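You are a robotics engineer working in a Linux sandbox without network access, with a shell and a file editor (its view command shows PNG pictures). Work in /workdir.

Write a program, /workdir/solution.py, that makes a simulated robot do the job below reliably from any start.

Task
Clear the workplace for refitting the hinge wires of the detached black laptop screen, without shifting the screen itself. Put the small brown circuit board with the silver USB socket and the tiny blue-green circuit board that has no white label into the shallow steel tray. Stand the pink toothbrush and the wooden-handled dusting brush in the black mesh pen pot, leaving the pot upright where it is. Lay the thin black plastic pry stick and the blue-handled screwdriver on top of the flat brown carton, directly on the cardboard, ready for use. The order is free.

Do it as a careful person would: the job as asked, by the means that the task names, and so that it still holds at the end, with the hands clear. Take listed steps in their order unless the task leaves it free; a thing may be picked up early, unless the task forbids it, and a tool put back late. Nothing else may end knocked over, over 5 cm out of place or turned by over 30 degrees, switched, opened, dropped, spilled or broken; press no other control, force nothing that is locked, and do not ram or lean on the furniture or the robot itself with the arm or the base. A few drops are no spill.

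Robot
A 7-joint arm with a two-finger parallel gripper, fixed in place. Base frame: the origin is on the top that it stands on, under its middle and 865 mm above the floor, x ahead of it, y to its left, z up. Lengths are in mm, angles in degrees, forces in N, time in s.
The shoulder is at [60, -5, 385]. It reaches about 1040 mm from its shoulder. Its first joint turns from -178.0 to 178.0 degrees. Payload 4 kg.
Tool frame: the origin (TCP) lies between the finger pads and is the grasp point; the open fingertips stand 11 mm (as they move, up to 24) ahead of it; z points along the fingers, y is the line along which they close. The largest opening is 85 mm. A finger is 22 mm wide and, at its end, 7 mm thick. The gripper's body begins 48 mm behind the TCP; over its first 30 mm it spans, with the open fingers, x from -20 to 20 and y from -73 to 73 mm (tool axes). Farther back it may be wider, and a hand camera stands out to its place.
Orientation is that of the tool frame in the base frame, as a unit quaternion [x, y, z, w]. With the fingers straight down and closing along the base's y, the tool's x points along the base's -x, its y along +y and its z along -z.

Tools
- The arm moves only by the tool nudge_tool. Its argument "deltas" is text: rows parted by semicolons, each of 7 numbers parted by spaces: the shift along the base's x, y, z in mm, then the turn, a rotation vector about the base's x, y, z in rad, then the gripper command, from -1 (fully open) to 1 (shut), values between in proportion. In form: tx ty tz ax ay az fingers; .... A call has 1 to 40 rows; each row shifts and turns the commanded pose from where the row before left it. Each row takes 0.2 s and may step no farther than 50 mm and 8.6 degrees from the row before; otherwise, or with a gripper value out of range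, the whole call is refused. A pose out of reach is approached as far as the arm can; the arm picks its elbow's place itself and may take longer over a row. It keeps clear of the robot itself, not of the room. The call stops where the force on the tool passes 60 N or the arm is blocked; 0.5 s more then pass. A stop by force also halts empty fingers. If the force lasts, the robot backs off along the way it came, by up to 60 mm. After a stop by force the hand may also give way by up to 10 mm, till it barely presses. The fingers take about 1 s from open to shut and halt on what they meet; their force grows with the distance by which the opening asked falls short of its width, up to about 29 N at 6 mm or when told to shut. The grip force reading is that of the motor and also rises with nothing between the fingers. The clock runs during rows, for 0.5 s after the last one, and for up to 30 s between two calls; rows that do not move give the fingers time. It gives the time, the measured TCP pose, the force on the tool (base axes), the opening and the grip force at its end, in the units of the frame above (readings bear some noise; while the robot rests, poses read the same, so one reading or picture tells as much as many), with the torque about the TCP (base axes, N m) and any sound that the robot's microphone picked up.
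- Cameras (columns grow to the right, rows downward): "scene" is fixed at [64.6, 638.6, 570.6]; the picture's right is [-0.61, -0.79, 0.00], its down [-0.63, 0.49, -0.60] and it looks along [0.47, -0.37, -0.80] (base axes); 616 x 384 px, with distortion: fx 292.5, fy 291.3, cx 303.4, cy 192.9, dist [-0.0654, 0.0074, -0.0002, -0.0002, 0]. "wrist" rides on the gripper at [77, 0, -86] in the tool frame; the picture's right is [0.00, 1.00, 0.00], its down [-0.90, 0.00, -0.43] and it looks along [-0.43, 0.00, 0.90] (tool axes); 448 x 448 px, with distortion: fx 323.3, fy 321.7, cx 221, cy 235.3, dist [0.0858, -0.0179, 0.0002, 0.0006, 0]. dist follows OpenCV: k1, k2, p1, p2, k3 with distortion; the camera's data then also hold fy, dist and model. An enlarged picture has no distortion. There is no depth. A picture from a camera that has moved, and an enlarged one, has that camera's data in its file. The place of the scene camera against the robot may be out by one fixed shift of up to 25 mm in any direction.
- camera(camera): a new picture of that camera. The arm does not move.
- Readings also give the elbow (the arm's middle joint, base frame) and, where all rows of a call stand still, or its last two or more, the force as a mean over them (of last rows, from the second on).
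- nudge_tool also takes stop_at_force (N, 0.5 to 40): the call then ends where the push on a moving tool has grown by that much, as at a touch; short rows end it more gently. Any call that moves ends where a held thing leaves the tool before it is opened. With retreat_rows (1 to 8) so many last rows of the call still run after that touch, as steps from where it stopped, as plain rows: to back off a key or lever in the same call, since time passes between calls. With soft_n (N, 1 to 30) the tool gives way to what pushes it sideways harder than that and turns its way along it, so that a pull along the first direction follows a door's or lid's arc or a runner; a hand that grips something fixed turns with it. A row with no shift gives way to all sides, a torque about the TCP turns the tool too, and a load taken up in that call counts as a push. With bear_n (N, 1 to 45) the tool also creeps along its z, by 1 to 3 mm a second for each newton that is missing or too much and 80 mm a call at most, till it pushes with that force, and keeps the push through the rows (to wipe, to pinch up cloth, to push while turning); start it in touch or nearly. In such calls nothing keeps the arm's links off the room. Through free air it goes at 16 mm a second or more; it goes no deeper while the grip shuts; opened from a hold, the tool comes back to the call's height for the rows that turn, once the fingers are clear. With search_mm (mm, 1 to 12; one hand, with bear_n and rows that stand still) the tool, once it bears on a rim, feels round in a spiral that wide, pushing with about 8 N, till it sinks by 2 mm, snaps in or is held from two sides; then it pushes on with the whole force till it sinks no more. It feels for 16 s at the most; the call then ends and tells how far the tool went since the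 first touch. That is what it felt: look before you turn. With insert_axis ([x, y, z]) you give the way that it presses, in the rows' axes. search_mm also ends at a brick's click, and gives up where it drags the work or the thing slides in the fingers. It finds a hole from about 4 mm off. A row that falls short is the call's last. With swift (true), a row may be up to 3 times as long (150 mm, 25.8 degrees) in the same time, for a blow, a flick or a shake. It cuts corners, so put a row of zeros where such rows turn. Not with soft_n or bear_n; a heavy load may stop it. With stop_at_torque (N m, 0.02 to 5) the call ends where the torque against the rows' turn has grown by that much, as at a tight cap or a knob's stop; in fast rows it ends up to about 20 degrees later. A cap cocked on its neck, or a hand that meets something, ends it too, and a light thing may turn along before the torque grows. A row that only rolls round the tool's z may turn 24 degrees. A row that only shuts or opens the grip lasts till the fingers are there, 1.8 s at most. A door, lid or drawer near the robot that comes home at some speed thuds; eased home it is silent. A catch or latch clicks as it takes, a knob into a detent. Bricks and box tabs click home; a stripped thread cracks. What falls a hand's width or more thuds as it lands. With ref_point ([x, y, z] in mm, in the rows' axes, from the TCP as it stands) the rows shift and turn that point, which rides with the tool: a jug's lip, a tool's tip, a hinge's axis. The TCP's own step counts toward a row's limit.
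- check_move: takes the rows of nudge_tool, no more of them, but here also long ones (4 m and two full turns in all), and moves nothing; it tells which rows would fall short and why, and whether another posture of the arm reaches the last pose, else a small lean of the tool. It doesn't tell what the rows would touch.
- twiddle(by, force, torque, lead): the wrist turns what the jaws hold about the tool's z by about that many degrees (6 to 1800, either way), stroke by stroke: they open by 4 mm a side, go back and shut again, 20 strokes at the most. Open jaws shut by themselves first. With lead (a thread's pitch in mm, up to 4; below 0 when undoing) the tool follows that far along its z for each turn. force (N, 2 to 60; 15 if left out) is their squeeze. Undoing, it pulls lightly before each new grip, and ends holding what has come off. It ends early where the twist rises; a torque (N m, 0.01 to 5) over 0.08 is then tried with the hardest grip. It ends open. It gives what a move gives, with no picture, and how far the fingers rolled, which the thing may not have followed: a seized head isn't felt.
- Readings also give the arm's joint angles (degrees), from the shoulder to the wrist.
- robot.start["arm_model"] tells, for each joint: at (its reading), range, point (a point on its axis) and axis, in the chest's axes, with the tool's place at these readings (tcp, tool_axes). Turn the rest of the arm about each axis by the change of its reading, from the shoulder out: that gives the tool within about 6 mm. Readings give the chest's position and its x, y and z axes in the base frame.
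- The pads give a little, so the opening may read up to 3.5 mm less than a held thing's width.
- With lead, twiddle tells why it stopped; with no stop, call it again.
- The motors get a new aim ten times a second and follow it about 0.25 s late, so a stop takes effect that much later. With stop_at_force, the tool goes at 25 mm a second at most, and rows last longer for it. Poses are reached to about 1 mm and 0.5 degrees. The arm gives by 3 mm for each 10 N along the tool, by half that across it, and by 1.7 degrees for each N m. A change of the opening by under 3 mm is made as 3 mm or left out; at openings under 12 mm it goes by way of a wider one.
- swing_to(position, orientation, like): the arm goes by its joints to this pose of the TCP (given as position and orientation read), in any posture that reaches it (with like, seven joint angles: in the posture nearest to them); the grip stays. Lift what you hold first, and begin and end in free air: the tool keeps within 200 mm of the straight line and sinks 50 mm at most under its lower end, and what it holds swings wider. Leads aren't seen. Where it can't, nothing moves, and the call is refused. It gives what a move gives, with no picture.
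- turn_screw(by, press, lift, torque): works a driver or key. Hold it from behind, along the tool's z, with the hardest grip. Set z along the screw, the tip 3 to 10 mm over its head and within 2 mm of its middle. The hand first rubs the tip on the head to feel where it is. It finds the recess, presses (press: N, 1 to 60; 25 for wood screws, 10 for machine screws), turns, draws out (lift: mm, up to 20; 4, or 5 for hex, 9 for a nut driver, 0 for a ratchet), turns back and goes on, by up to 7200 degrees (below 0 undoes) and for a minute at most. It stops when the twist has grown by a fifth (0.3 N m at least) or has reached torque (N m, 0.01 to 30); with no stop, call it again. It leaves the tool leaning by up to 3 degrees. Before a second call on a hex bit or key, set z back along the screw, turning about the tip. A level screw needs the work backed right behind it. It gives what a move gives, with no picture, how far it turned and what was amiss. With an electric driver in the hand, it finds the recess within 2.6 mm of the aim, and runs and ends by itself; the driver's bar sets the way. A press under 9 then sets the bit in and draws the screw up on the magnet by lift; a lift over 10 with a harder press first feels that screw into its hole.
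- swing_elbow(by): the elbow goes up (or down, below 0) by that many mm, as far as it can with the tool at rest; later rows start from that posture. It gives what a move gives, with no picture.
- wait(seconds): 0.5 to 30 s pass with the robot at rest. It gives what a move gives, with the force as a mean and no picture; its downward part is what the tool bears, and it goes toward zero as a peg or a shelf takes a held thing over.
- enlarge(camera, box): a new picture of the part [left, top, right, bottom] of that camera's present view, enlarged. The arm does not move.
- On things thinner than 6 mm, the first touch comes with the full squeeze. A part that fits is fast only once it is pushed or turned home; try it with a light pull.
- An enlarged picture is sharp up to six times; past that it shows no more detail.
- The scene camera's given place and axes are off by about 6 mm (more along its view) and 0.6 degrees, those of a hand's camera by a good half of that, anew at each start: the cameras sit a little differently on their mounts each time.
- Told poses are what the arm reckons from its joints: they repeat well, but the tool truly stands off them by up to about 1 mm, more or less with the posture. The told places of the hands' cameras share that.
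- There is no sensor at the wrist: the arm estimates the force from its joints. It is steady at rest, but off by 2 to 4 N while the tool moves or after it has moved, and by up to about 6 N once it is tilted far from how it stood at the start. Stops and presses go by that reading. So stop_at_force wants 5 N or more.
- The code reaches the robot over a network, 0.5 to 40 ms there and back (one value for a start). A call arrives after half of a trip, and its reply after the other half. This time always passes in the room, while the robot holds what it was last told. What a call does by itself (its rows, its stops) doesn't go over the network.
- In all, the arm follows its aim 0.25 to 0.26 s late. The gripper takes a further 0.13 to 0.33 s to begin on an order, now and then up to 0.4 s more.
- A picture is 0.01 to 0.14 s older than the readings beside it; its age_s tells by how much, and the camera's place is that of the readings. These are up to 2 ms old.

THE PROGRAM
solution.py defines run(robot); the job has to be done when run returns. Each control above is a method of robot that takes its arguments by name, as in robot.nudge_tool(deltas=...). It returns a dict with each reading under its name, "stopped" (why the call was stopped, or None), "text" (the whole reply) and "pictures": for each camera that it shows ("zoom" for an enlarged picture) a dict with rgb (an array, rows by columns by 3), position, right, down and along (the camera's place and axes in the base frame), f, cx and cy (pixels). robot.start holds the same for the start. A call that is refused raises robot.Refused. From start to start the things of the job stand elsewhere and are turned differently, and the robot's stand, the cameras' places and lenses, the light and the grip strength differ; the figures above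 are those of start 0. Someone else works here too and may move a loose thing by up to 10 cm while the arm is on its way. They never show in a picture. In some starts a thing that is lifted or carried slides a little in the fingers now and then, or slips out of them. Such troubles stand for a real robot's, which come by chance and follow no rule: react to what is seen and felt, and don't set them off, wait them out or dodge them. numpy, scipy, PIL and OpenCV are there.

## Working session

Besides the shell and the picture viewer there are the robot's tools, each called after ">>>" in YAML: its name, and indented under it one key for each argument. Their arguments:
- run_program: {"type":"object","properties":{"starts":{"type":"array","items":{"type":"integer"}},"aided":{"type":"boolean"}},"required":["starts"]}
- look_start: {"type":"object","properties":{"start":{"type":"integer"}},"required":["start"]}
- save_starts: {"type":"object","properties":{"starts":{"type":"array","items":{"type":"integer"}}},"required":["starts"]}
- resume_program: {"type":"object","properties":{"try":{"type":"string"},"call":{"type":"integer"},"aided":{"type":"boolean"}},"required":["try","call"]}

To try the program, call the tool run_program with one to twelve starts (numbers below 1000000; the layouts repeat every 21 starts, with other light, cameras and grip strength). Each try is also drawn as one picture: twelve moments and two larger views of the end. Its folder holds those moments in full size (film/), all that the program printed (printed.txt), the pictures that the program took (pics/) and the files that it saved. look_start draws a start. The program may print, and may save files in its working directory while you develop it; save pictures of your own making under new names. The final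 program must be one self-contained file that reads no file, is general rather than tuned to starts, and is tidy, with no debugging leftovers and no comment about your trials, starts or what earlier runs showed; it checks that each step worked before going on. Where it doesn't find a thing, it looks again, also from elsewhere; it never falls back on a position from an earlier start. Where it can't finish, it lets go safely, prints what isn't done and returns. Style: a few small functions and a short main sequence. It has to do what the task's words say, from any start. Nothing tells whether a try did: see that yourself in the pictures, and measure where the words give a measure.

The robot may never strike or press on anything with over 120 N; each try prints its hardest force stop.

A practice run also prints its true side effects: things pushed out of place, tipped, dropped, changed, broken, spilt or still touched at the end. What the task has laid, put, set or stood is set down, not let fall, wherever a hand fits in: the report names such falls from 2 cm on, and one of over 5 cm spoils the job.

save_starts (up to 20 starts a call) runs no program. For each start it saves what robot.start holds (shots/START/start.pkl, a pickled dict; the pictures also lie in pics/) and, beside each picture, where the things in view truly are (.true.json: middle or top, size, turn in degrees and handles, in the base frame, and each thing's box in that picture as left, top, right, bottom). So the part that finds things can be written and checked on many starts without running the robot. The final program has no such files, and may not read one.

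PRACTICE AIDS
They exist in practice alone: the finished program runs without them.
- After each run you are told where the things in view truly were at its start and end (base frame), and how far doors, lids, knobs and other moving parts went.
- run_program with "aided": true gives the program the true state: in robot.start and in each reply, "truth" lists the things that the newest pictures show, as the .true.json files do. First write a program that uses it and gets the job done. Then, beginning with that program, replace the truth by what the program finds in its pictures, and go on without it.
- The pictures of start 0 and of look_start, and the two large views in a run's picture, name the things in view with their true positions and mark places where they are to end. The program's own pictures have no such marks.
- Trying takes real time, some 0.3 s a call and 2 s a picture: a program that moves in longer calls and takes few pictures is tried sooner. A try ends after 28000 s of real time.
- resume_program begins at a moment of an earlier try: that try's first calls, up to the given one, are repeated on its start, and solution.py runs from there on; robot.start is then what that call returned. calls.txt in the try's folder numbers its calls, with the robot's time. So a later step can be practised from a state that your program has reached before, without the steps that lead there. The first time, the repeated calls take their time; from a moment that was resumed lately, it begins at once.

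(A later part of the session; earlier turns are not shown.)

```bash
cd /workdir && cat dev/common.py dev/motion.py
```

```text
"""Clears the workplace round a detached laptop screen.

Lengths are in mm and angles in degrees, in the robot's base frame. A pose is
[x, y, z, heading, pitch, roll]: the heading is the side on which the hand's camera stands,
the pitch swings the fingers from straight down towards that side.
"""
from collections import Counter, defaultdict, namedtuple
from contextlib import suppress
from functools import partial
from itertools import combinations

import cv2
import numpy as np
from scipy.optimize import least_squares
from scipy.spatial.transform import Rotation

DESK, TRAY_FLOOR, TRAY_RIM, CARTON_TOP, SCREEN_TOP = -125.0, -121.0, -111.0, -70.0, -64.0
CARTON_HALF, SCREEN_HALF, TRAY_HALF = (216.5, 156.5), (104.0, 140.5), (46.0, 31.0)
POT_RADIUS, POT_HEIGHT, CAN_RADIUS, CAN_HEIGHT = 40.5, 98.0, 30.0, 245.0
SHOULDER, REACH, BODY_HALF = np.array([60.0, -5.0, 385.0]), 950, (95, 215, 385)
CAMERA, CAMERA_AXIS, CAMERA_TILT = np.array([77.0, 0.0, -86.0]), np.array([-0.43, 0.0, 0.9]), 25.5
SHUT_TIPS = np.array([9.3, 0.0, 23.1])  # the edge of the shut fingertips that the camera sees
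FLIP = Rotation.from_euler("x", 180, degrees=True)
BATCH = 4000  # places that are matched at a time

# Where a thing lies: its middle, its turn, the height of its underside, how far its head is raised,
# and the shape that was matched there, with its score.
Spot = namedtuple("Spot", "xy yaw z slope shape score", defaults=[0.0, None, 1.0])


class Trouble(Exception):
    """A step did not work."""


class Slipped(Trouble):
    """A thing has fallen out of the fingers."""


class Missing(Trouble):
    """A thing is nowhere to be seen."""


# ---------------------------------------------------------------- geometry

def wrap(angle):
    return (angle + 180) % 360 - 180


def unit(angle):
    return np.stack([np.cos(np.radians(angle)), np.sin(np.radians(angle))], -1)


def turned(xy, angle):
    xy = np.asarray(xy)
    return xy[..., :1] * unit(angle) + xy[..., 1:2] * unit(angle + 90)


def length(vectors):
    return np.linalg.norm(vectors, axis=-1)


def azimuth(point):
    return np.degrees(np.arctan2(point[..., 1] - SHOULDER[1], point[..., 0] - SHOULDER[0]))


def grid(*axes):
    return np.stack(np.meshgrid(*axes, indexing="ij"), -1).reshape(-1, len(axes))


def place(spot):
    return np.array([[*spot.xy, spot.z, spot.yaw, spot.slope]])


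def placed(points, places):
    """A thing's points at each of the places (x, y, z, yaw, slope)."""
    axes = Rotation.from_euler("ZY", places[:, 3:] * [1, -1], degrees=True).as_matrix()
    return places[:, None, :3] + points @ axes.transpose(0, 2, 1)


def box_distance(xy, spot, half):
    """How far the points lie outside a rectangle (below 0: inside)."""
    beyond = np.abs(turned(xy - spot.xy, -spot.yaw)) - half
    return length(np.maximum(beyond, 0)) + np.minimum(beyond.max(-1), 0)


def rotation(pose):
    return Rotation.from_euler("ZXY", pose[..., [3, 5, 4]] * [1, 1, -1], degrees=True) * FLIP


def pose_with(point, where, heading, pitch, roll=0):
    """The pose that brings a point of the tool to a place."""
    pose = np.array([0, 0, 0, heading, pitch, roll], float)
    pose[:3] = where - rotation(pose).apply(point)
    pose[3] = azimuth(pose) + wrap(heading - azimuth(pose))
    return pose


def raised(pose, by):
    return pose + [0, 0, by, 0, 0, 0]


def drawn_back(pose):
    return raised(pose, 20) - rotation(pose).apply([0, 0, 65]) @ np.eye(3, 6)


def path_through(poses, step):
    """Poses at most one step and 8 degrees apart, on straight lines through the given ones."""
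    path = [poses[0]]
    for a, b in zip(poses, poses[1:]):
        count = np.ceil(max(0.1, length((b - a)[:3]) / step, np.abs(b - a)[3:].sum() / 8))
        path += list(np.linspace(a, b, int(count) + 1)[1:])


def fingertip(opening):
    """How far the fingertips stand ahead of the TCP."""
    return float(np.interp(opening, [0, 20, 30, 42, 55, 70, 85], [24, 23.9, 23.3, 22, 19.9, 17, 12]))


# ---------------------------------------------------------------- how the things are gripped

# A grip: its point and turn on the thing, the opening before, the opening asked and the width then held.
Grip = namedtuple("Grip", "x y turn opening squeeze width cost pitch roll", defaults=[0, 0, 0])
# A thing: where it belongs, its size, the best pitch of the hand, the depth that the fingers get, its grips.
Thing = namedtuple("Thing", "goal size pitch bite grips")

THINGS = {
    "USB board": Thing("tray", (33, 28, 7), 12, 5, [Grip(-9.3, -5.5, t, 30, 0, 13.5) for t in (0, 90, 180, 270)]),
    "blue-green board": Thing("tray", (30, 14, 3), 12, 0.5, [
        *(Grip(0, 0, t, 40, 27, 29) for t in (90, 270)), *(Grip(0, 0, t, 24, 11, 12.9, 80) for t in (0, 180))]),
    "dusting brush": Thing("pot", (199, 51, 13), 0, 13, [Grip(48, 0, 0, 66, 0, 46.5)]),
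    "toothbrush": Thing("pot", (175, 20, 15), 0, 13, [Grip(36, 0, 0, 30, 0, 12.5)]),
    "pry stick": Thing("carton", (150, 6, 5), 6, 5, [
        Grip(x, 0, t, 20, 0, 6, abs(x) / 4) for x in (0, -18, 18, -36, 36) for t in (0, 180)]),
    "screwdriver": Thing("carton", (125, 11, 11), 6, 10, [
        Grip(x, 0, t, 25, 0, 10.5, abs(x + 18) / 4) for x in (-18, -32, -5) for t in (0, 180)]),
}
UPTURNED_GRIP = Grip(-4, 0, 180, 42, 0, 28)  # for a USB board that has fallen on its face


def grip_pose(thing, grip, spot, opening):
    """The pose in which the fingertips are level with the thing's underside, on either side of it."""
    side, facing = np.sign(grip.pitch), unit(grip.turn)
    ahead = min(11, thing.bite / 2 / max(np.tan(np.radians(abs(grip.pitch))), 1e-3))
    point = np.r_[[grip.x, grip.y] - side * ahead * facing, (opening / 2 + 7) * abs(np.sin(np.radians(grip.roll)))]
    return pose_with([-11 * side, 0, fingertip(opening)], placed(point[None], place(spot))[0, 0],
                     spot.yaw + grip.turn, grip.pitch + spot.slope * facing[0], grip.roll)


def spine(thing, grip):
    """Points along a held thing, from its foot to its head, in the tool's frame."""
    pose = grip_pose(thing, grip, Spot(np.zeros(2), 0, 0), grip.width)
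    points = grid(np.linspace(-0.5, 0.5, 7) * thing.size[0], [0], [thing.size[2] / 2])
    return rotation(pose).inv().apply(points - pose[:3])


def fingerprints(pose, opening, thickness=8):
    """Points under both fingers."""
    across = np.outer([-1, 1], opening / 2 + np.linspace(-1, thickness, 3)).ravel()
    return pose[:3] + rotation(pose).apply(grid(np.linspace(-11, 11, 5), across, [fingertip(opening)]))


# ---------------------------------------------------------------- the room

class Room:
    """Where things were last seen, and the heights and obstacles that follow from that."""

    def __init__(self):
        self.spots, self.last_held, self.pot_filled = {}, {}, False

    def outside(self, name, half, xy):
        return box_distance(xy, self.spots[name], half) if name in self.spots else np.full(xy.shape[:-1], np.inf)

    def height(self, xy):
        screen, carton = self.outside("screen", SCREEN_HALF, xy), self.outside("carton", CARTON_HALF, xy)
        tray = self.outside("tray", TRAY_HALF, xy)
        return np.select([screen < 0, carton < 0, tray < 0, tray < 4],
                         [SCREEN_TOP, CARTON_TOP, TRAY_FLOOR, TRAY_RIM], DESK)

    def seat(self, name, xy):
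        """The height at which a thing would lie at these points; NaN where it is not sought."""
        if name in ("carton", "screen", "can"):
            return np.full(len(xy), SCREEN_TOP if name == "screen" else CARTON_TOP)
        if name in ("pot", "tray"):
            return np.where(self.height(xy) < CARTON_TOP, DESK, np.nan)
        sought = (length(xy - SHOULDER[:2]) < REACH) & (length(xy - self.last_held.get(name, xy)) < 280)
        if name == "pry stick":  # the screen's black rim looks just like it
            sought &= self.outside("screen", SCREEN_HALF, xy) > 8
        return np.where(sought, self.height(xy), np.nan)

    def hides(self, view, spot):
        """Whether the carton's edge is in the way of a look at a thing on the desk."""
        crossing = view.ground_points(view.pixels(place(spot)[:, :3]), CARTON_TOP)[0, :2]
        return self.height(spot.xy) == DESK and self.outside("carton", CARTON_HALF, crossing) < 10

    def posts(self):
        """The tall obstacles, as (xy, radius, top)."""
        if "can" in self.spots:
            yield self.spots["can"].xy, CAN_RADIUS, CARTON_TOP + CAN_HEIGHT
        if "pot" in self.spots:
            xy = self.spots["pot"].xy
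            yield xy, POT_RADIUS + 2, DESK + POT_HEIGHT + 3
            if self.pot_filled:
                yield xy + 55 * unit(azimuth(xy)), 40, DESK + 185

    def clearance(self, points):
        xy, z = points[..., :2], points[..., 2]
        beside_carton = np.maximum(self.outside("carton", CARTON_HALF, xy) - 4, 0)
        gaps = [z - DESK + 8, np.hypot(beside_carton, np.maximum(z - CARTON_TOP, 0)) + 8]
        gaps += [np.hypot(np.maximum(length(xy - centre) - radius, 0), np.maximum(z - top, 0))
                 for centre, radius, top in self.posts()]
        return np.min(gaps, axis=0)


# ---------------------------------------------------------------- the arm

Load = namedtuple("Load", "name grip origin")


class Arm:
    """Moves the hand, keeps it clear of the room and notices when what it holds is lost."""

    def __init__(self, robot, room):
        self.robot, self.room, self.command, self.load = robot, room, -1.0, None
        self.read(robot.start, azimuth(np.array(robot.start["position"])) + robot.start["joint angles"][6])

    def read(self, reply, heading):
        yaw, roll, pitch = (Rotation.from_quat(reply["orientation"]) * FLIP).as_euler("ZXY", degrees=True)
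        self.pose = np.array([*reply["position"], heading + wrap(yaw - heading), -pitch, roll])
        self.width, self.joints, self.stopped = reply["gripper_width"], reply["joint angles"], reply.get("stopped")

    def send(self, path, **options):
        turns = rotation(path)
        rows = np.c_[np.diff(path[:, :3], axis=0), (turns[1:] * turns[:-1].inv()).as_rotvec()]
        deltas = ";".join(" ".join(f"{value:.4f}" for value in (*row, self.command)) for row in rows)
        self.read(self.robot.nudge_tool(deltas=deltas, **options), path[len(path) // 2, 3])
        if self.load:
            self.check_load(*self.load)

    def check_load(self, name, grip, origin):
        self.room.last_held[name] = self.pose[:2]
        if self.width < grip.width - min(5, (grip.width - grip.squeeze) / 2):
            self.load = None
            self.room.spots[name] = origin._replace(xy=self.pose[:2], z=self.room.height(self.pose[:2]), slope=0)
            raise Slipped(f"the {name} slipped out")

    def fingers(self, opening):
        command = float(np.clip(1 - opening / 42.7, -1, 1))
        if command != self.command:
            self.command = command
            self.send(np.array([self.pose, self.pose]))

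    def move(self, *poses, step=40):
        path = path_through([self.pose, *poses], step)
        for k in range(1, len(path), 40):
            self.send(path[k - 1:k + 40])
            if np.abs(self.pose - path[k:k + 40][-1]).max() > 12:
                raise Trouble(f"the arm fell short ({self.stopped})")

    def feel(self, *poses, step=3, force=5):
        """Moves slowly through the poses; tells whether a touch ended that."""
        self.send(path_through([self.pose, *poses], step), stop_at_force=force)
        return bool(self.stopped)

    def touch_down(self, pose):
        """Feels its way down to a little below a pose; an early touch is tested again, as the force reading wanders."""
        touched = self.feel(raised(pose, -9))
        return self.feel(raised(pose, -9), force=8) if self.pose[2] > pose[2] + 3 else touched

    def margins(self, poses, opening, loaded=False):
        """How far each pose is from an obstacle or from the limits of the arm."""
        balls = [(0, 0, z, 45) for z in range(-110, -340, -45)] + [(80, 0, -95, 28)]
        for side in (-1, 1):
            balls += [(0, side * (opening / 2 + 10), 0, 12), (0, side * max(42, opening / 2 + 8), -48, 25),
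                      (55, side * 28, -160, 28)]
        if loaded:
            thing = THINGS[self.load.name]
            balls += [(*point, thing.size[1] / 3) for point in spine(thing, self.load.grip)]
        balls, axes = np.array(balls), rotation(poses).as_matrix()
        gaps = self.room.clearance(poses[:, None, :3] + np.einsum("nij,kj->nki", axes, balls[:, :3])) - balls[:, 3]
        wrists = poses[:, :3] - 309.5 * axes[:, :, 2]
        stretch, from_body = length(wrists - SHOULDER), length(np.maximum(abs(wrists) - BODY_HALF, 0))
        return np.min([gaps.min(1), 740 - stretch, stretch - 270, from_body - 50,
                       170 - abs(poses[:, 3] - azimuth(poses))], axis=0)

    def choose(self, poses, costs, opening, wanted_margin=18):
        """The index of the cheapest pose that is free to be reached from above, and to be left."""
        poses = np.array(poses)
        margins = np.min([self.margins(each, opening) for each in (poses, raised(poses, 40), drawn_back(poses))], 0)
        if margins.max() < 6:
            raise Trouble("no pose is within reach and clear")
        costs = np.array(costs) + abs(poses[:, 3] - azimuth(poses)) / 15 + np.maximum(wanted_margin - margins, 0) ** 2
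        return int(np.argmin(np.where(margins < 6, np.inf, costs)))

    def spare(self, route):
        """The least room to spare on a route; near its ends, it may be as tight as they are."""
        margins = self.margins(path_through([self.pose, *route], 16), self.width, bool(self.load))
        growth = 3.0 * np.arange(len(margins))
        return (margins - np.minimum(np.minimum(margins[0] + growth, margins[-1] + growth[::-1]), 24)).min()

    def cross_to(self, goal):
        """Goes to a pose by the lowest route that is clear."""
        routes, outward = [], np.r_[100 * unit(azimuth((self.pose + goal) / 2)), 0, 0, 0, 0]
        for height in range(-15, 340, 45):
            a, b = (raised(pose, max(height - pose[2], 0)) for pose in (self.pose, goal))
            routes += [[a, b, goal], [a, (a + b) / 2 + outward, b, goal]]
        spare = np.array([self.spare(route) for route in routes])
        if spare.max() < -24:
            raise Trouble("no route is clear")
        self.move(*routes[np.argmax(spare >= min(spare.max(), 0) - 2)])

    def travel(self, goal):
        """Goes to a pose with the elbow up; the hand swings level or back only in the arm's plane."""
        if abs(self.joints[4]) > 100 and abs(self.joints[6]) > 100 and not self.load:
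            self.untwist()
        if abs(self.joints[2]) > 20:
            self.read(self.robot.swing_elbow(by=200), self.pose[3])
        for pose in (self.pose, goal):
            if pose[4] > 50:
                self.cross_to(np.r_[pose[:3], azimuth(pose), 35, 0])
        self.cross_to(goal)

    def withdraw(self):
        """Goes straight up, as far as the arm reaches, until the hand is above everything."""
        self.send(path_through([self.pose, raised(self.pose, max(300 - self.pose[2], 0))], 40))

    def untwist(self):
        """Rises and swings into the posture in which the wrist has most room to turn."""
        self.withdraw()
        if self.pose[2] > 280:
            heading = float(azimuth(self.pose))
            goal = np.r_[SHOULDER[:2] + 520 * unit(heading), 350, heading, 25, 0]
            self.read(self.robot.swing_to(position=goal[:3].tolist(), orientation=rotation(goal).as_quat().tolist(),
                                          like=[heading, 25, 0, 100, 0, 30, 0]), heading)

    def let_go(self, opening):
        """Opens the fingers and draws them back."""
        self.load = None
        self.fingers(opening)
        self.move(drawn_back(self.pose), step=18)


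# ---------------------------------------------------------------- the eye

class Eye:
    """Finds things with the hand's camera and enters them in the room."""

    SWEEPS = [(690, 490, 530), (520, 720, 450), (620, 440, 490)]  # two distances from the shoulder, and a height

    def __init__(self, arm, room):
        self.arm, self.room, self.sweeps = arm, room, 0
        self.disturbed, self.letdowns = set(), defaultdict(list)
        self.grey, self.error, self.view = None, np.zeros(6), None
        self.overview, self.first_overview = [], []

    def snap(self):
        rows, columns = self.arm.robot.start["pictures"]["wrist"]["rgb"].shape[:2]
        reply = self.arm.robot.enlarge(camera="wrist", box=[0, 0, columns, rows])
        return View(reply["pictures"]["zoom"], self.arm.pose, self.arm.width)

    def survey(self):
        """Takes a zigzag row of pictures from high up, each time from elsewhere."""
        *radii, height = self.SWEEPS[self.sweeps % len(self.SWEEPS)]
        self.sweeps, views, headings = self.sweeps + 1, [], np.linspace(-33, 81, 11)
        self.arm.fingers(85)
        for k, heading in enumerate(headings if azimuth(self.arm.pose) < headings.mean() else headings[::-1]):
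            where = [*(SHOULDER[:2] + radii[k % 2] * unit(heading)), height]
            self.arm.travel(pose_with(CAMERA, where, heading, CAMERA_TILT))
            views.append(self.snap())
        if self.grey is None:
            self.grey = np.median([log_colour(view.rgb[:280]) for view in views], axis=(0, 1, 2))
        self.overview = [view.develop(self.grey, self.error) for view in views]

    def look(self, spot, distance, turn=0, tilt=0):
        """Looks at a spot from above, or turned and tilted from there, as nearly as the room allows."""
        self.arm.fingers(85)
        options = grid([0, 60, 130, 220], [0, -40, 40], np.arange(-20, 25, 5))
        poses = [pose_with(CAMERA + (distance + farther) * CAMERA_AXIS, [*spot.xy, spot.z],
                           azimuth(spot.xy) + heading, CAMERA_TILT + pitch) for farther, heading, pitch in options]
        costs = abs(options - [0, turn, tilt]) @ [0.25, 0.2, 1]
        self.arm.travel(poses[self.arm.choose(poses, costs, 85, wanted_margin=32)])
        return self.snap().develop(self.grey, self.error)

    def calibrate(self, spots):
        """Measures the camera's error, with light cardboard behind the fingertips."""
        for spot in spots:
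            opened = self.look(spot._replace(xy=spot.xy + 45 * unit(azimuth(spot.xy))), 480)
            self.arm.fingers(0)
            shut = self.snap()
            tip_pixel = fingertip_pixel(opened, shut)
            if tip_pixel is not None:
                self.error = camera_error([*self.overview, opened], shut, tip_pixel)
                self.overview = self.first_overview = [view.develop(self.grey, self.error) for view in self.overview]
                return
        raise Trouble("the camera could not be calibrated")

    def search(self, views, name, centre=SHOULDER[:2], radius=REACH):
        shapes = [SHAPES[name], *([UPTURNED_USB_BOARD] if name == "USB board" and name in self.disturbed else [])]
        spots = [detect(views, shape, partial(self.room.seat, name), centre, radius) for shape in shapes]
        return sorted(sum(spots, []), key=partial(self.trust, name), reverse=True)

    def make_out(self, name, *region):
        """Finds a large thing in the survey, or failing that in another."""
        for attempt in range(len(self.SWEEPS)):
            if attempt or not self.overview:
                self.survey()
            spots = self.search(self.overview, name, *region)
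            if spots and spots[0].score > SHAPES[name].sure:
                self.room.spots[name] = spots[0]
                return spots[0]
        raise Missing(f"the {name} was not found")

    def leads(self, name):
        """Places worth a close look: where the thing last was, then what one survey or another suggests."""
        last = self.room.spots.get(name)
        if last:
            yield last
        for fresh in (last, True):
            if fresh:
                self.survey()
            tried = []
            for spot in self.search(self.overview, name):
                if len(tried) < 4 and spot.score > 0.42 and all(length(spot.xy - xy) > 60 for xy in tried):
                    tried.append(spot.xy)
                    yield spot

    def inspect(self, name, lead):
        """The best match in a close look at a lead; a likely one far to the side gets a look of its own."""
        for _ in range(2):
            self.view = self.look(lead, SHAPES[name].distance)
            spots = [*self.search([self.view], name, lead.xy, 130), track(self.view, lead)]
            spots.sort(key=partial(self.trust, name), reverse=True)
            if length(spots[0].xy - lead.xy) < 70 or self.trust(name, spots[0]) < -0.1:
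                break
            lead = spots[0]
        return self.gauge(spots) if name in self.disturbed and spots[0].score > 0.4 else spots[0]

    def gauge(self, spots):
        """A thing that has fallen may lie on or lean against another; two more looks from the sides tell."""
        flat = spots[0]
        views = [self.view, *(self.look(flat, flat.shape.distance, turn, -20) for turn in (-40, 40))]
        propped = triangulate(views, spots[:3])
        if propped.score < max(refine(views, flat.shape, place(flat))[0].score + 0.03, flat.shape.sure - 0.03):
            return flat
        ground = float(self.room.height(propped.xy))
        return track(self.view, propped._replace(z=ground, slope=0) if 0 < ground - propped.z < 12 else propped)

    def failures(self, name, spot):
        """How often the thing could not be taken at this spot."""
        return sum(length(spot.xy - xy) < 15 for xy in self.letdowns[name])

    def trust(self, name, spot):
        """Above 0, a match is certain. That takes less where the place speaks for it, more where grips have failed."""
        credit = 0.08 * (name in THINGS and THINGS[name].goal == "tray" and self.room.height(spot.xy) == TRAY_FLOOR)
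        if name == "pry stick" and name in self.disturbed:  # a dark streak that was not there at first
            credit = 0.1 * ramp(support(self.first_overview, spot.shape.cues[0], place(spot), 0)[0], 0.6, 0.2)
        return spot.score - spot.shape.sure + credit - 0.04 * max(self.failures(name, spot) - 1, 0)

    def find(self, name):
        """Looks closely wherever the thing may be, until it is certain; else a fair match near its last place does."""
        fair, trust, last = [], partial(self.trust, name), self.room.spots.get(name)
        for lead in self.leads(name):
            with suppress(Trouble):
                spot = self.inspect(name, lead)
                if trust(spot) > 0:
                    break
                if trust(spot) > -0.15 and (not last or length(spot.xy - last.xy) < 160):
                    fair.append(spot)
        else:
            if not fair:
                raise Missing(f"the {name} was not found")
            spot = self.inspect(name, max(fair, key=trust))
        self.room.spots[name] = spot
        return spot

    def still_there(self, name):
        """Checks, from where the hand is, that a thing has stayed put, and refines its spot."""
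        self.view = self.snap().develop(self.grey, self.error)
        old = self.room.spots[name]
        new = track(self.view, old)
        stayed = new.score > 0.45 and length(new.xy - old.xy) < 10 and abs(new.yaw - old.yaw) < 10
        if not stayed and name in THINGS and self.room.hides(self.view, old):
            return True
        if new.score > old.shape.sure - 0.2:
            self.room.spots[name] = new
        return stayed
```

```bash
cd /workdir && cat dev/task.py
```

```text
# ---------------------------------------------------------------- where to grip and where to lay

def clutter(view, spot, points):
    """How surely each of the points falls on something other than the bare ground round a spot."""
    around = np.c_[spot.xy + grid(np.arange(-50, 51, 5), np.arange(-50, 51, 5)), np.full(21 * 21, spot.z)]
    bare = np.nanmedian(view.sample("any", around[None])[0], axis=0)
    return np.nan_to_num(ramp(length(view.sample("any", points) - bare), 0.6, 1.2), nan=0.3)


def way_out(room, view, name, spot):
    """The shift that takes a thing on the desk over bare ground into the open; None if it is as free as can be."""
    size = np.array(THINGS[name].size[:2])
    around = placed(grid(*(np.arange(-half, half, 3) for half in size / 2 + 18), [0]), place(spot))[0]
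    shifts = np.r_[np.zeros((1, 3)), np.c_[45 * unit(np.arange(0, 360, 15)), np.zeros(24)]]
    crowded = []
    for share in (0.3, 0.65, 1):
        points = around + share * shifts[:, None]
        others = clutter(view, spot, points) * (box_distance(points[..., :2], spot, size / 2) > 3)
        walls = ramp(room.outside("carton", CARTON_HALF, points[..., :2]), 25, 0)
        crowded.append((others + walls + 2 * (room.height(points[..., :2]) > DESK)).mean(1))
    best = np.argmin(np.mean(crowded, 0) + crowded[-1])
    return shifts[best] if crowded[-1][best] < crowded[-1][0] - 0.01 else None


def bare_cardboard(views, carton):
    """Spots on the carton with room for a tool, best first."""
    places = grid(np.arange(-200, 201, 12), np.arange(-132, 133, 12), [CARTON_TOP], np.arange(0, 180, 30), [0])
    places[:, :2], places[:, 3] = carton.xy + turned(places[:, :2], carton.yaw), places[:, 3] + carton.yaw
    near, far = (support(views, Cue("card", grid(np.linspace(-x, x, 30), np.linspace(-y, y, 9), [0])), places, 0)
                 for x, y in ((84, 20), (96, 38)))
    scores = 0.85 * near + 0.15 * far
    return [Spot(places[k, :2], places[k, 3], CARTON_TOP, score=scores[k]) for k in np.argsort(-scores)[:120]]


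def crowding(room, name, spot, pose, opening):
    """How closely a board laid here, or the fingers, would come to the tray's wall or to another thing."""
    outline = spot.xy + turned(grid([-0.5, 0, 0.5], [-0.5, 0, 0.5]) * THINGS[name].size[:2], spot.yaw)
    points = np.r_[outline, fingerprints(pose, opening)[:, :2]]
    gaps = [room.outside(other, np.divide(THINGS[other].size[:2], 2), points) for other in THINGS if other != name]
    return max(7 - np.min([-room.outside("tray", TRAY_HALF, points), *gaps]), 0) ** 2


# ---------------------------------------------------------------- the steps

class Worker:
    """Does and checks the steps of the job."""

    def __init__(self, robot):
        self.room = Room()
        self.arm = Arm(robot, self.room)
        self.eye = Eye(self.arm, self.room)
        self.failed_grips, self.pot_tries, self.homes = defaultdict(list), Counter(), {}
        self.troubles = (Trouble, robot.Refused)

    def explore(self):
        """Calibrates the camera and finds what things lie on and what the hand has to avoid."""
        self.arm.withdraw()
        carton = self.eye.make_out("carton")
        self.eye.calibrate(bare_cardboard(self.eye.overview, carton)[::30])
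        self.eye.make_out("screen", self.eye.make_out("carton").xy, 250)
        for name in ("can", "pot"):
            with suppress(Trouble):
                self.eye.find(name)

    def find_pot(self):
        """The pot; once things stand in it, it is known by its place and its rim."""
        if "pot" in self.room.spots:
            self.eye.look(self.room.spots["pot"], SHAPES["pot"].distance)
            if self.eye.still_there("pot"):
                return self.room.spots["pot"]
        return self.eye.find("pot")

    def plan_grip(self, name, spot):
        """The grip whose fingers find bare ground, as upright as may be and unlike those that failed."""
        thing, failed = THINGS[name], self.failed_grips[name]
        thin = thing.bite < 2  # such a board is only caught by a corner of the fingers
        if spot.shape is UPTURNED_USB_BOARD:  # the hand starts leaning back, so that it can turn the board over
            thing = thing._replace(pitch=-40, grips=[UPTURNED_GRIP])
        grips = [grip._replace(opening=opening, pitch=pitch, roll=roll) for grip in thing.grips
                 for opening in (grip.opening, (grip.opening + grip.width + 2) / 2)
                 for pitch in range(-24, 43, 6) if abs(pitch) > 8 or not thin
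                 for roll in ([0] if thin else [0, -8, 8, -12, 12, -16, 16])]
        poses = [grip_pose(thing, grip, spot, grip.opening) for grip in grips]
        tips, backs = (np.array([fingerprints(pose, grip.opening, thickness) for pose, grip in zip(poses, grips)])
                       for thickness in (8, 11))
        blocked = (self.room.height(tips[..., :2]) > tips[..., 2] + 1 + thing.bite / 2).any(1)
        costs = [grip.cost + abs(grip.pitch - thing.pitch) + 0.6 * grip.roll ** 2 - 2 * (grip.opening - grip.width)
                 + sum(20 * (old[:3] == grip[:3]) + 16 * (old.opening == grip.opening) for old in failed)
                 for grip in grips]
        costs += 100 * np.sqrt(clutter(self.eye.view, spot, backs).mean(1)) + 1000 * blocked
        k = self.arm.choose(poses, costs, max(grip.opening for grip in grips))
        if blocked[k]:
            raise Trouble(f"there is no room for the fingers beside the {name}")
        return grips[k]

    def drag(self, name, spot, shift):
        """Shifts a thing along the desk, with the shut fingertips resting on it."""
        arm, gap = self.arm, self.room.outside("carton", CARTON_HALF, spot.xy)
        point, heading = np.r_[spot.xy, spot.z + THINGS[name].size[2]], spot.yaw
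        if gap < 60:  # by the carton, the hand turns its narrow side to the wall
            walls = self.room.spots["carton"].yaw + np.arange(0, 360, 90)
            heading = walls[np.argmax(self.room.outside("carton", CARTON_HALF, spot.xy + 30 * unit(walls)))]
            point[:2] += max(19 - gap, -5) * unit(heading)
        options = grid([heading, heading + 180], [0, -12, 12])
        poses = [pose_with([0, 0, fingertip(0)], point, *option) for option in options]
        pose = poses[arm.choose([raised(pose, 70) for pose in poses], 3 * abs(options[:, 1]), 0)]
        arm.fingers(0)
        arm.travel(raised(pose, 70))
        if arm.touch_down(pose) and arm.pose[2] < pose[2] + 6:
            arm.send(path_through([arm.pose, arm.pose + np.r_[shift, 0, 0, 0]], 3), bear_n=6)
        arm.move(raised(arm.pose, 70), step=15)

    def locate(self, name):
        """Finds a thing; one that is hemmed in on the desk is first drawn into the open."""
        spot = self.eye.find(name)
        for _ in range(2):
            hemmed = self.eye.failures(name, spot) or self.room.outside("carton", CARTON_HALF, spot.xy) < 30
            may_drag = self.room.height(spot.xy) == DESK and abs(spot.slope) < 12 and self.eye.trust(name, spot) > -0.08
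            shift = way_out(self.room, self.eye.view, name, spot) if hemmed and may_drag else None
            if shift is None:
                break
            with suppress(Trouble):
                self.drag(name, spot, shift)
            spot = self.eye.find(name)
        return spot

    def close_in(self, name):
        """Brings the open fingers to just above a thing, checking on the way that it stays put."""
        for _ in range(4):
            grip = self.plan_grip(name, self.locate(name))
            self.arm.fingers(grip.opening)

            def pose():
                return grip_pose(THINGS[name], grip, self.room.spots[name], grip.opening)

            self.arm.travel(raised(pose(), 35))
            if self.eye.still_there(name):
                self.arm.move(raised(pose(), 15))
                if self.eye.still_there(name):
                    self.arm.move(raised(pose(), 13))
                    return grip, pose()
            self.arm.let_go(grip.opening)
        raise Trouble(f"the {name} did not stay where it was seen")

    def pick(self, name):
        arm, (grip, pose) = self.arm, self.close_in(name)
        self.failed_grips[name].append(grip)  # until it has held
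        arm.touch_down(pose)
        if arm.pose[2] > pose[2] + 3 + THINGS[name].bite / 2:
            raise Trouble(f"something is under the fingers beside the {name}")
        if not grip.squeeze:  # as they shut, the fingertips advance, and the lower one of a rolled hand rises
            rise = (grip.opening - grip.width) / 2 * abs(np.sin(np.radians(grip.roll)))
            arm.move(raised(arm.pose, (-rise if rise else 0.7) + fingertip(grip.width) - fingertip(grip.opening)))
        arm.fingers(grip.squeeze)
        if abs(arm.width - grip.width) > (0.7 if grip.squeeze else 3):
            arm.let_go(grip.opening)
            raise Trouble(f"the fingers missed the {name}")
        arm.load = Load(name, grip, self.room.spots[name])
        self.homes.setdefault(name, self.room.spots[name])
        arm.move(raised(pose, 15), step=5)
        arm.move(raised(pose, 40), step=15)
        self.failed_grips[name].pop()

    def lay(self, spots, cost, slack=20):
        """Sets the held thing down at the cheapest spot; it is released only where it has touched."""
        arm, (name, grip, origin) = self.arm, self.arm.load
        opening = grip.width + 9
        options = [(spot, tilt) for spot in spots for tilt in (0, 6, -6, 12, -12)]
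        poses = [grip_pose(THINGS[name], grip._replace(pitch=grip.pitch + tilt), spot, opening)
                 for spot, tilt in options]
        costs = [cost(spot, pose, opening) + 6 * abs(tilt) for (spot, tilt), pose in zip(options, poses)]
        k = arm.choose(poses, costs, opening)
        arm.travel(raised(poses[k], 20))
        if not arm.touch_down(poses[k]) or arm.pose[2] > poses[k][2] + slack:
            raise Trouble(f"the {name} did not come to rest where it should")
        arm.move(raised(arm.pose, 0.7))
        self.room.spots[name] = options[k][0]._replace(shape=origin.shape)
        arm.let_go(opening)

    def put_in_tray(self, name):
        """Lays a board in a free half of the tray; an upturned one is set on edge, so that it tips onto its back."""
        tray = self.eye.find("tray")
        self.pick(name)
        attitudes = [(0, 0), (16, -88)] if self.arm.load.origin.shape is UPTURNED_USB_BOARD else [(0, 0)]
        spots = [Spot(tray.xy + turned(xy, tray.yaw), tray.yaw + turn, TRAY_FLOOR + z, slope) for z, slope in attitudes
                 for xy in grid([-22, -18, 18, 22], [-3, 0, 3]) for turn in range(0, 360, 30)]
        self.lay(spots, lambda spot, pose, opening: crowding(self.room, name, spot, pose, opening)
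                 - length(spot.xy - tray.xy) / 2 - 4 * abs(spot.slope), slack=7)

    def lay_on_carton(self, name):
        carton = self.room.spots["carton"]
        spots = bare_cardboard([self.eye.look(carton, SHAPES["carton"].distance)], carton)
        self.pick(name)
        origin = self.arm.load.origin
        self.lay(spots + [spot._replace(yaw=spot.yaw + 180) for spot in spots],
                 lambda spot, pose, opening: 2000 * (1 - spot.score) + length(spot.xy - origin.xy) / 20)

    def stand_in_pot(self, name):
        """Lowers a brush handle first, leaning away from the robot; the toothbrush goes beside the other."""
        arm, pot = self.arm, self.find_pot()
        self.pick(name)
        grip, heading = arm.load.grip, azimuth(pot.xy)
        foot, side = spine(THINGS[name], grip)[0], (-1) ** self.pot_tries[name]
        self.pot_tries[name] += 1
        way = ([(-10, 0, 120, 10), (-12, 6, 70, 10), (-10, 21, 50, 10), (-10, 21, 17, 12), (-10, 21, 2, 12)]
               if name == "toothbrush" else [(-10, 0, 120, 10), (-10, 0, 75, 10), (-16, 0, 17, 22), (-16, 0, 2, 22)])
        above, *inside, bottom = [
            pose_with(foot, [*(pot.xy + turned([x, side * y], heading)), DESK + z], heading, grip.pitch + 90 - lean)
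            for x, y, z, lean in way]
        arm.travel(above)
        if not arm.feel(*inside, step=5, force=8):
            arm.touch_down(raised(bottom, 9))
        if arm.pose[2] > bottom[2] + 20:
            arm.move(above, step=12)
            raise Trouble(f"the {name} did not reach the bottom of the pot")
        self.room.pot_filled = True
        arm.let_go(grip.opening)
        arm.move(raised(arm.pose, 60))

    def is_done(self, name):
        """Looks whether a thing is where it belongs."""
        goal = THINGS[name].goal
        with suppress(*self.troubles):
            if goal == "pot":
                pot = self.find_pot()
                channel, share = ("pink", 0.025) if name == "toothbrush" else ("wood", 0.09)
                mouth = np.vstack([rings(channel, radius, POT_HEIGHT).points for radius in range(8, 37, 4)])
                return support([self.eye.view], Cue(channel, mouth), place(pot), 0)[0] > share
            if goal == "tray":
                self.eye.find("tray")
            spot = self.eye.find(name)
            ends = spot.xy + np.outer([-0.3, 0.3], THINGS[name].size[0] * unit(spot.yaw))
            level = TRAY_FLOOR if goal == "tray" else CARTON_TOP
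            return (self.room.height(ends) == level).all() and spot.shape is SHAPES[name]
        return False

    def free_hand(self):
        """Leaves the hand empty and clear; what it still holds goes back where it first lay."""
        with suppress(*self.troubles):
            if self.arm.load:
                return self.lay([self.homes[self.arm.load.name]], lambda *_: 0)
        with suppress(*self.troubles):
            if self.arm.load:
                self.arm.feel(raised(self.arm.pose, DESK - self.arm.pose[2]), step=(self.arm.pose[2] - DESK) / 39)
            self.arm.let_go(self.arm.width + 12)

    def see_to(self, name):
        """Brings a thing to where it belongs; one that fell there is taken up again and set down."""
        goal = THINGS[name].goal
        step = {"tray": self.put_in_tray, "pot": self.stand_in_pot, "carton": self.lay_on_carton}[goal]
        for attempt in range(4):
            try:
                step(name)
                settled = True
            except Missing as trouble:
                return print(trouble)
            except self.troubles as trouble:
                print(f"{name}: {trouble}")
                if name in self.room.spots and not self.arm.load and not isinstance(trouble, Slipped):
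                    self.eye.letdowns[name].append(self.room.spots[name].xy)
                self.free_hand()
                settled = goal == "pot" or attempt >= 2
            if settled and self.is_done(name):
                return
            self.eye.disturbed.add(name)


def run(robot):
    worker, left = Worker(robot), list(THINGS)
    try:
        worker.explore()
        for _ in range(2):
            for name in left:
                worker.see_to(name)
            left = [name for name in reversed(THINGS) if not worker.is_done(name)][::-1]
            if not left:
                break
    except worker.troubles as trouble:
        print(trouble)
        worker.free_hand()
    with suppress(*worker.troubles):
        worker.arm.withdraw()
    print("Not done: " + ", ".join(f"the {name} is not in its place" for name in left) if left else "All done.")
```

```bash
cd /workdir && cat dev/vision.py
```

```text
# ---------------------------------------------------------------- pictures

def ramp(value, zero, one):
    return np.clip((value - zero) / (one - zero), 0, 1)


def log_colour(rgb):
    return np.log(cv2.GaussianBlur(rgb.astype(np.float32), (0, 0), 0.7) + 10)


def colour_maps(rgb, grey, pixel):
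    """Maps of the colours that tell the things apart, balanced against the room's grey."""
    red, green, blue = np.moveaxis(log_colour(rgb) - grey, -1, 0)
    light, cool = (red + green + blue) / 3, blue - green
    warm = red - green - 0.45 * cool  # unchanged by the share of violet lamp light
    teal = (ramp(warm, -0.03, -0.16) * ramp(cool, -0.38, -0.25) * ramp(warm - 0.8 * cool, -0.85, -0.6)
            * ramp(light, -0.85, -0.6))
    speck = 1 + 2 * int(3.5 / pixel)  # the small parts on a board take its colour
    return {
        "any": np.dstack([light / 0.35, warm / 0.2]),
        "light": light / 0.25,
        "shade": -light / 0.2,
        "dark": -light / 0.35,
        "streak": ramp(cv2.morphologyEx(light, cv2.MORPH_BLACKHAT, np.ones((21, 21))), 0.05, 0.25),
        "steel": ramp(light, 0, 0.4) * ramp(abs(warm), 0.25, 0.12),
        "black": ramp(light, -0.05, -0.45) * ramp(abs(warm), 0.3, 0.15),
        "plain": ramp(abs(warm), 0.25, 0.1),
        "card": ramp(warm, 0.12, 0.2) * ramp(warm, 0.48, 0.38) * ramp(cool, 0, -0.1) * ramp(light, -0.25, 0.05),
        "wood": ramp(warm, 0.08, 0.18) * ramp(warm, 0.7, 0.55) * ramp(cool, 0.1, -0.05),
        "brown": ramp(warm, 0.08, 0.25) * ramp(warm, 1.05, 0.85) * ramp(light, 0.55, 0.2),
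        "orange": ramp(warm, 0.3, 0.42) * ramp(cool, -0.05, -0.2),
        "pink": ramp(warm, 0.4, 0.65) * ramp(cool, 0.1, 0.3),
        "teal": cv2.erode(cv2.dilate(teal, np.ones((speck + 2,) * 2)), np.ones((speck,) * 2)),
        "blue": ramp(warm, -0.15, -0.45) * ramp(cool, -0.05, 0.1),
        "green": ramp(cool, -0.45, -0.65) * ramp(warm, 0.7, 0.5),
    }


class View:
    """A picture of the hand's camera; what the fingers hide reads as NaN."""

    def __init__(self, picture, pose, opening):
        self.rgb, self.pose, self.opening, self.maps = picture["rgb"], pose, opening, None
        self.told = np.array(picture["position"]), np.array([picture["right"], picture["down"], picture["along"]])
        self.f, self.centre = picture["f"], np.array([picture["cx"], picture["cy"]])
        self.position, self.axes = self.told

    def correct(self, error):
        """Allows for the camera's error on its mount: a shift and a turn, in its own axes."""
        position, axes = self.told
        self.position = position + error[:3] @ axes
        self.axes = Rotation.from_rotvec(error[3:], degrees=True).as_matrix().T @ axes

    def pixels(self, points):
        local = (points - self.position) @ self.axes.T
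        return self.centre + self.f * local[..., :2] / np.maximum(local[..., 2:], 1)

    def pixel_size(self, z):
        return (self.position[2] - z) / self.f

    def ground_points(self, pixels, z):
        rays = np.c_[(pixels - self.centre) / self.f, np.ones(len(pixels))] @ self.axes
        return self.position + rays * (z - self.position[2]) / rays[:, 2:]

    def tool_pixels(self, points):
        return self.pixels(self.pose[:3] + rotation(self.pose).apply(points))

    def develop(self, grey, error):
        self.correct(error)
        hidden = np.zeros(self.rgb.shape[:2], np.uint8)
        inner, tip = self.opening / 2 - 1, fingertip(self.opening) + 1
        pad = np.r_[grid([-12, 12], [inner, inner + 9], [tip, tip - 40]), grid([-9, 9], [inner + 18], [tip - 2])]
        links = np.r_[grid([-14, 14], [inner, inner + 24], [tip - 30]), grid([-20, 20], [0.7 * inner, 80], [-55])]
        for part in (pad, links):
            for side in (1, -1):
                hull = cv2.convexHull(self.tool_pixels(part * [1, side, 1]).round().astype(np.int32))
                cv2.fillConvexPoly(hidden, hull, 1)
        self.maps = colour_maps(self.rgb, grey, self.pixel_size(DESK))
        for image in self.maps.values():
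            image[hidden > 0] = np.nan
        return self

    def sample(self, channel, points):
        """The channel's values at an (n, m, 3) array of points."""
        pixels = self.pixels(points).astype(np.float32)
        return np.concatenate([cv2.remap(self.maps[channel], pixels[k:k + BATCH], None, cv2.INTER_LINEAR,
                                         borderValue=(np.nan,) * 4) for k in range(0, len(pixels), BATCH)])


def fingertip_pixel(opened, shut):
    """Where the shut fingertips appear, told from the same view with open fingers; None if that is unclear."""
    change = log_colour(opened.rgb) - log_colour(shut.rgb)
    change = np.minimum(np.abs(change - np.median(change[:200], axis=(0, 1))).sum(-1), 0.8)
    left, top = shut.tool_pixels(SHUT_TIPS).round().astype(int) - 60
    pattern = np.zeros((21, 49), np.float32)
    pattern[10, 9:40], pattern[11:, 9:40] = 0.5, 1
    fit = cv2.matchTemplate(change[top:top + 120, left:left + 120], pattern, cv2.TM_CCOEFF_NORMED)
    _, score, _, corner = cv2.minMaxLoc(fit)
    return np.add(corner, [left + 24, top + 10]) if score > 0.8 else None


def shared_features(views):
    """For each two views with features in common: the views, each with its pixels of those."""
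    sift, found = cv2.SIFT_create(contrastThreshold=0.015), []
    for view in views:
        visible = np.isfinite(view.maps["light"]).astype(np.uint8)
        points, marks = sift.detectAndCompute(cv2.cvtColor(view.rgb, cv2.COLOR_RGB2GRAY), visible)
        if len(points) > 1:
            found.append((view, cv2.KeyPoint_convert(points), marks))
    for (a, a_pixels, a_marks), (b, b_pixels, b_marks) in combinations(found, 2):
        matches = cv2.BFMatcher().knnMatch(a_marks, b_marks, 2)
        pairs = np.array([(one.queryIdx, one.trainIdx) for one, two in matches if one.distance < 0.7 * two.distance])
        if len(pairs) > 15:
            yield a, a_pixels[pairs[:, 0]], b, b_pixels[pairs[:, 1]]


def camera_error(views, shut, tip_pixel):
    """The error on the mount that puts the fingertips right and makes the rays to shared features meet."""
    features = list(shared_features(views))

    def misfit(error):
        for view in (*views, shut):
            view.correct(error)
        parts = [2 * (shut.tool_pixels(SHUT_TIPS) - tip_pixel), error[:3] / 2.5, error[3:] / 0.5]
        for a, a_pixels, b, b_pixels in features:
            options = [a.ground_points(a_pixels, z) - b.ground_points(b_pixels, z) for z in (DESK, CARTON_TOP)]
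            gaps = np.where(length(options[0])[:, None] < length(options[1])[:, None], *options)
            parts.append((gaps / np.hypot(2, length(gaps))[:, None]).ravel())  # wrong pairs weigh little
        return np.concatenate(parts)

    return least_squares(misfit, np.zeros(6)).x


# ---------------------------------------------------------------- what the things look like

Cue = namedtuple("Cue", "channel points normals reach", defaults=[None, 0])
Shape = namedtuple("Shape", "radius symmetry step distance sure cues")


def patch(channel, x0, x1, half, height, y=0):
    """This rectangle of the thing has the channel's colour."""
    return Cue(channel, grid(np.linspace(x0, x1, 5), y + np.linspace(-half, half, 3), [height]))


def edges(channel, height, *corners):
    """Across each line (x0, y0, x1, y1) the channel falls from its left to its right."""
    points, normals = [], []
    for x0, y0, x1, y1 in corners:
        span = np.hypot(x1 - x0, y1 - y0)
        count = int(np.clip(span / 4, 4, 14))
        points += [(x0 + (x1 - x0) * s, y0 + (y1 - y0) * s, height) for s in (np.arange(count) + 0.5) / count]
        normals += [((y1 - y0) / span, (x0 - x1) / span, 0)] * count
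    return Cue(channel, np.array(points), np.array(normals))


def sides(channel, x0, x1, half, height, y=0):
    return edges(channel, height, (x0, y - half, x1, y - half), (x1, y + half, x0, y + half))


def ends(channel, x0, x1, half, height, y=0):
    return edges(channel, height, (x1, y - half, x1, y + half), (x0, y + half, x0, y - half))


def rectangle(channel, x0, x1, half, height, y=0):
    return sides(channel, x0, x1, half, height, y), ends(channel, x0, x1, half, height, y)


def outline(x, y):
    return (-x, -y, x, -y), (x, -y, x, y), (x, y, -x, y), (-x, y, -x, -y)


def rings(channel, radius, *heights):
    """These circles round the thing's axis have the channel's colour."""
    return Cue(channel, np.array([(*radius * unit(angle), z) for z in heights for angle in range(0, 360, 12)]))


def arc(channel, radius, height):
    """The channel falls outwards across this circle."""
    return Cue(channel, rings(channel, radius, height).points, rings(channel, 1, 0).points)


def broad(cue, reach):
    """The same cue, but comparing points farther from the edge."""
    return cue._replace(reach=reach)


SHAPES = {
    "carton": Shape(250, 180, 14, 480, 0.27, (
        Cue("card", grid(np.linspace(-205, 205, 14), np.linspace(-145, 145, 10), [0])),
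        *(edges("card", 0, line) for line in outline(*CARTON_HALF)))),
    "screen": Shape(150, 180, 6, 480, 0.65, (
        patch("black", -55, 55, 100, 0), *rectangle("shade", -74, 74, 130, 0))),
    "can": Shape(30, 0, 5, 500, 0.65, (
        Cue("green", grid([-18, 18], [-18, 18], np.linspace(20, 100, 3))),
        Cue("green", grid([-18, 18], [-18, 18], np.linspace(140, 240, 3))), broad(arc("green", 28.5, 243), 3))),
    "pot": Shape(40, 0, 3, 380, 0.7, (
        rings("shade", 28, 2), rings("shade", 32, 30, 70), rings("streak", 39, 2, POT_HEIGHT), rings("plain", 36, 50),
        arc("shade", POT_RADIUS, POT_HEIGHT), broad(arc("shade", 42, 96), 5))),
    "tray": Shape(55, 180, 3, 260, 0.68, (
        patch("steel", -38, 38, 24, 4), *rectangle("light", -46, 46, 31, 5), *rectangle("any", -50, 50, 35, 13))),
    "USB board": Shape(18, 360, 2.5, 200, 0.78, (
        patch("brown", 1, 14, 11, 1), patch("brown", -11, 0, 3.5, 1, 8), patch("plain", -14, -4.5, 4.5, 7, -5.5),
        *rectangle("any", -13.5, 16.5, 14, 1), *rectangle("any", -16.3, -2.3, 6.8, 7, -5.5))),
    "blue-green board": Shape(16, 180, 2.5, 200, 0.86, (
        patch("teal", -8, 8, 2.5, 1), *(broad(cue, 3.5) for cue in rectangle("teal", -14, 14, 5.5, 1)),
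        *rectangle("any", -15, 15, 6.8, 1))),
    "dusting brush": Shape(80, 360, 4, 280, 0.75, (
        patch("orange", -83, -71, 5, 11), patch("wood", -60, 30, 5, 12), patch("plain", 42, 72, 18, 13),
        patch("black", 81, 97, 18, 9), sides("any", 38, 77, 22.7, 10), *rectangle("shade", 77, 102, 25, 10),
        sides("any", -85, -10, 10.5, 7))),
    "toothbrush": Shape(70, 360, 3, 280, 0.65, (
        patch("pink", -40, -7, 3, 10), patch("pink", 26, 56, 1, 9), patch("orange", -70, -48, 4, 12),
        sides("pink", -40, 22, 6.3, 6), sides("pink", 32, 58, 3.5, 7), ends("any", -87, 87, 4, 6),
        ends("pink", -43, 61, 2.5, 10))),
    "pry stick": Shape(70, 360, 2.5, 280, 0.78, (
        Cue("streak", grid(np.linspace(-60, 60, 12), [0], [4])), patch("plain", -60, 60, 1, 4),
        edges("dark", 3, (-70, -3, 48, -3)), edges("dark", 3, (48, 3, -70, 3)), sides("dark", -74, -58, 3, 1),
        edges("dark", 2, (52, -2.8, 68, -1), (68, 1, 52, 2.8)), edges("dark", 1, (-75, 2, -75, -2)),
        *(broad(edges("streak", 2, (x, -np.sign(x), x, np.sign(x))), 12) for x in (-73, 73)))),
    "screwdriver": Shape(50, 360, 3, 280, 0.7, (
        patch("blue", -45, 6, 3, 9), *rectangle("blue", -50, 11.5, 5.5, 8), sides("shade", -61, -51, 5.5, 6),
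        sides("any", 22, 56, 1.5, 6))),
}
UPTURNED_USB_BOARD = SHAPES["USB board"]._replace(sure=0.88, cues=(
    patch("brown", -9, 12, 10, 4), patch("brown", -11, -4, 4, 6, 5.5), patch("plain", -15.2, -14.2, 4.5, 5, 5.5),
    *rectangle("any", -13, 16, 14, 4), ends("any", -16.3, -13, 5.5, 5, 5.5)))


# ---------------------------------------------------------------- matching

def support(views, cue, places, reach, gain=1.5):
    """How well the views bear a cue out at each place, up to 1; hidden points count little."""
    if len(places) > BATCH:
        return np.hstack([support(views, cue, half, reach, gain) for half in np.array_split(places, 2)])
    if cue.normals is None:
        points = placed(cue.points, places)
        values = np.clip(np.hstack([view.sample(cue.channel, points) for view in views]), -1, 1)
    else:
        inner, outer = (placed(cue.points + side * max(reach, cue.reach) * cue.normals, places) for side in (-1, 1))
        drop = np.hstack([view.sample(cue.channel, inner) - view.sample(cue.channel, outer) for view in views])
        values = np.tanh(gain * (length(drop) if drop.ndim == 3 else drop))
    doubt = 0.25 * np.isnan(values).sum(1) / len(views)
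    return (np.nansum(values, 1) + 0.4 * doubt) / (np.isfinite(values).sum(1) + doubt)


def rate(views, shape, places, reach, gain=1.5):
    values = np.array([support(views, cue, places, reach, gain) for cue in shape.cues])
    return 0.7 * values.mean(0) + 0.3 * values.min(0)


def guesses(views, shape, ground, centre, radius, step):
    """Some distinct rough places, sought wherever the colour of the first cue shows."""
    middle = shape.cues[0].points.mean(0)
    span = np.arange(-radius - abs(middle[0]), radius + abs(middle[0]), step)
    xy = centre + grid(span, span)
    levels = [ground(xy + middle[0] * unit(angle)) for angle in range(0, 360, 90)]  # that part may overhang
    seeds = np.r_[np.c_[xy, np.min(levels, 0)], np.c_[xy, np.max(levels, 0)][np.ptp(levels, 0) > 0]]
    colours = np.hstack([view.sample(shape.cues[0].channel, seeds[:, None] + [0, 0, middle[2]]) for view in views])
    seen = np.isfinite(colours).sum(1)
    colour = np.nansum(np.clip(colours, -1, 1), 1) / np.maximum(seen, 1)
    colour[seen < min(2, len(views))] = 0
    yaws = np.arange(0, shape.symmetry or 1, np.degrees(1.5 * step / shape.radius))
    seeds = seeds[np.argsort(-colour)[:min(360000 // len(yaws), (colour > 0.3).sum())]]
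    places = np.vstack([np.pad(seeds, [(0, 0), (0, 2)]) + [*-turned(middle[:2], yaw), 0, yaw, 0] for yaw in yaws])
    places = places[length(places[:, :2] - centre) < radius]
    if not len(places):
        return places
    places[:, 2], total = ground(places[:, :2]), np.zeros(len(places))
    for cue in shape.cues:
        total += support(views, cue, places, step)
        keep = total >= np.quantile(total, 0.7 if len(total) > 5000 else 0) - 0.05
        places, total = places[keep], total[keep]
    places, kept = places[np.argsort(-total)], []
    while len(places) and len(kept) < 20:
        kept.append(places[0])
        apart = length(places[:, :2] - places[0, :2]) > max(2.5 * step, shape.radius / 4)
        places = places[apart | (abs(wrap(places[:, 3] - places[0, 3])) > 30)]
    return np.array(kept)


def refine(views, shape, places, loose=False):
    """Climbs from each place to where the shape's edges are sharpest; gives spots, best first."""
    pixel, free = views[0].pixel_size(places[0, 2]), [True, True, loose, shape.symmetry, loose and shape.radius > 30]
    moves = grid(*([0, -1, 1] if each else [0] for each in free)) * [1, 1, 1, 80 / shape.radius, 80 / shape.radius]
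    for step in shape.step * np.repeat([1, 0.5, 0.25, 0.1], 3):
        tries = places[:, None] + step * moves
        tries[..., :2] = places[:, None, :2] + turned(step * moves[:, :2], places[:, None, 3])
        scores = rate(views, shape, tries.reshape(-1, 5), max(step, 1.2 * pixel), 0.5).reshape(len(places), -1)
        places = tries[np.arange(len(places)), scores.argmax(1)]
    scores = rate(views, shape, places, max(2 * pixel, shape.step / 2))
    return [Spot(places[k, :2], *places[k, [3, 2, 4]], shape, scores[k]) for k in np.argsort(-scores)]


def detect(views, shape, ground, centre, radius):
    """The likeliest spots of a shape near a point, best first. ground(xy) gives the height that it lies at."""
    places = guesses(views, shape, ground, centre, radius, max(shape.step, 2 * views[0].pixel_size(DESK)))
    return refine(views, shape, places) if len(places) else []


def track(view, spot):
    """The best match close to where a thing was just seen."""
    points = placed(grid(np.linspace(-0.4, 0.4, 5) * spot.shape.radius, [-6, 0, 6], [0]), place(spot))[0]
    return refine([view], spot.shape, np.c_[points, np.tile([spot.yaw, spot.slope], (len(points), 1))])[0]


def triangulate(views, spots):
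    """The best match at any height and slope that keeps both ends on the first view's lines of sight."""
    shape, levels, options = spots[0].shape, np.arange(DESK - 20, DESK + 130, 6), []
    heights = grid(levels, levels) if shape.radius > 30 else np.c_[levels, levels]
    heights = heights[(np.ptp(heights, 1) < 1.5 * shape.radius) & (heights.min(1) < spots[0].z + 25)]
    for spot in spots:
        ends = views[0].pixels(placed(grid([-shape.radius, shape.radius], [0], [0]), place(spot))[0])
        a, b = (views[0].ground_points(ends[k:k + 1], heights[:, k:k + 1]) for k in (0, 1))
        for way in (b - a, a - b):
            angles = np.degrees([np.arctan2(way[:, 1], way[:, 0]), np.arcsin(way[:, 2] / length(way))]).T
            options += [np.c_[(a + b) / 2 + shift * way, angles] for shift in np.linspace(-0.2, 0.2, 7)]
    places = np.vstack(options)
    return refine(views, shape, places[np.argsort(-rate(views, shape, places, 1.5 * shape.step))[:12]], loose=True)[0]
```

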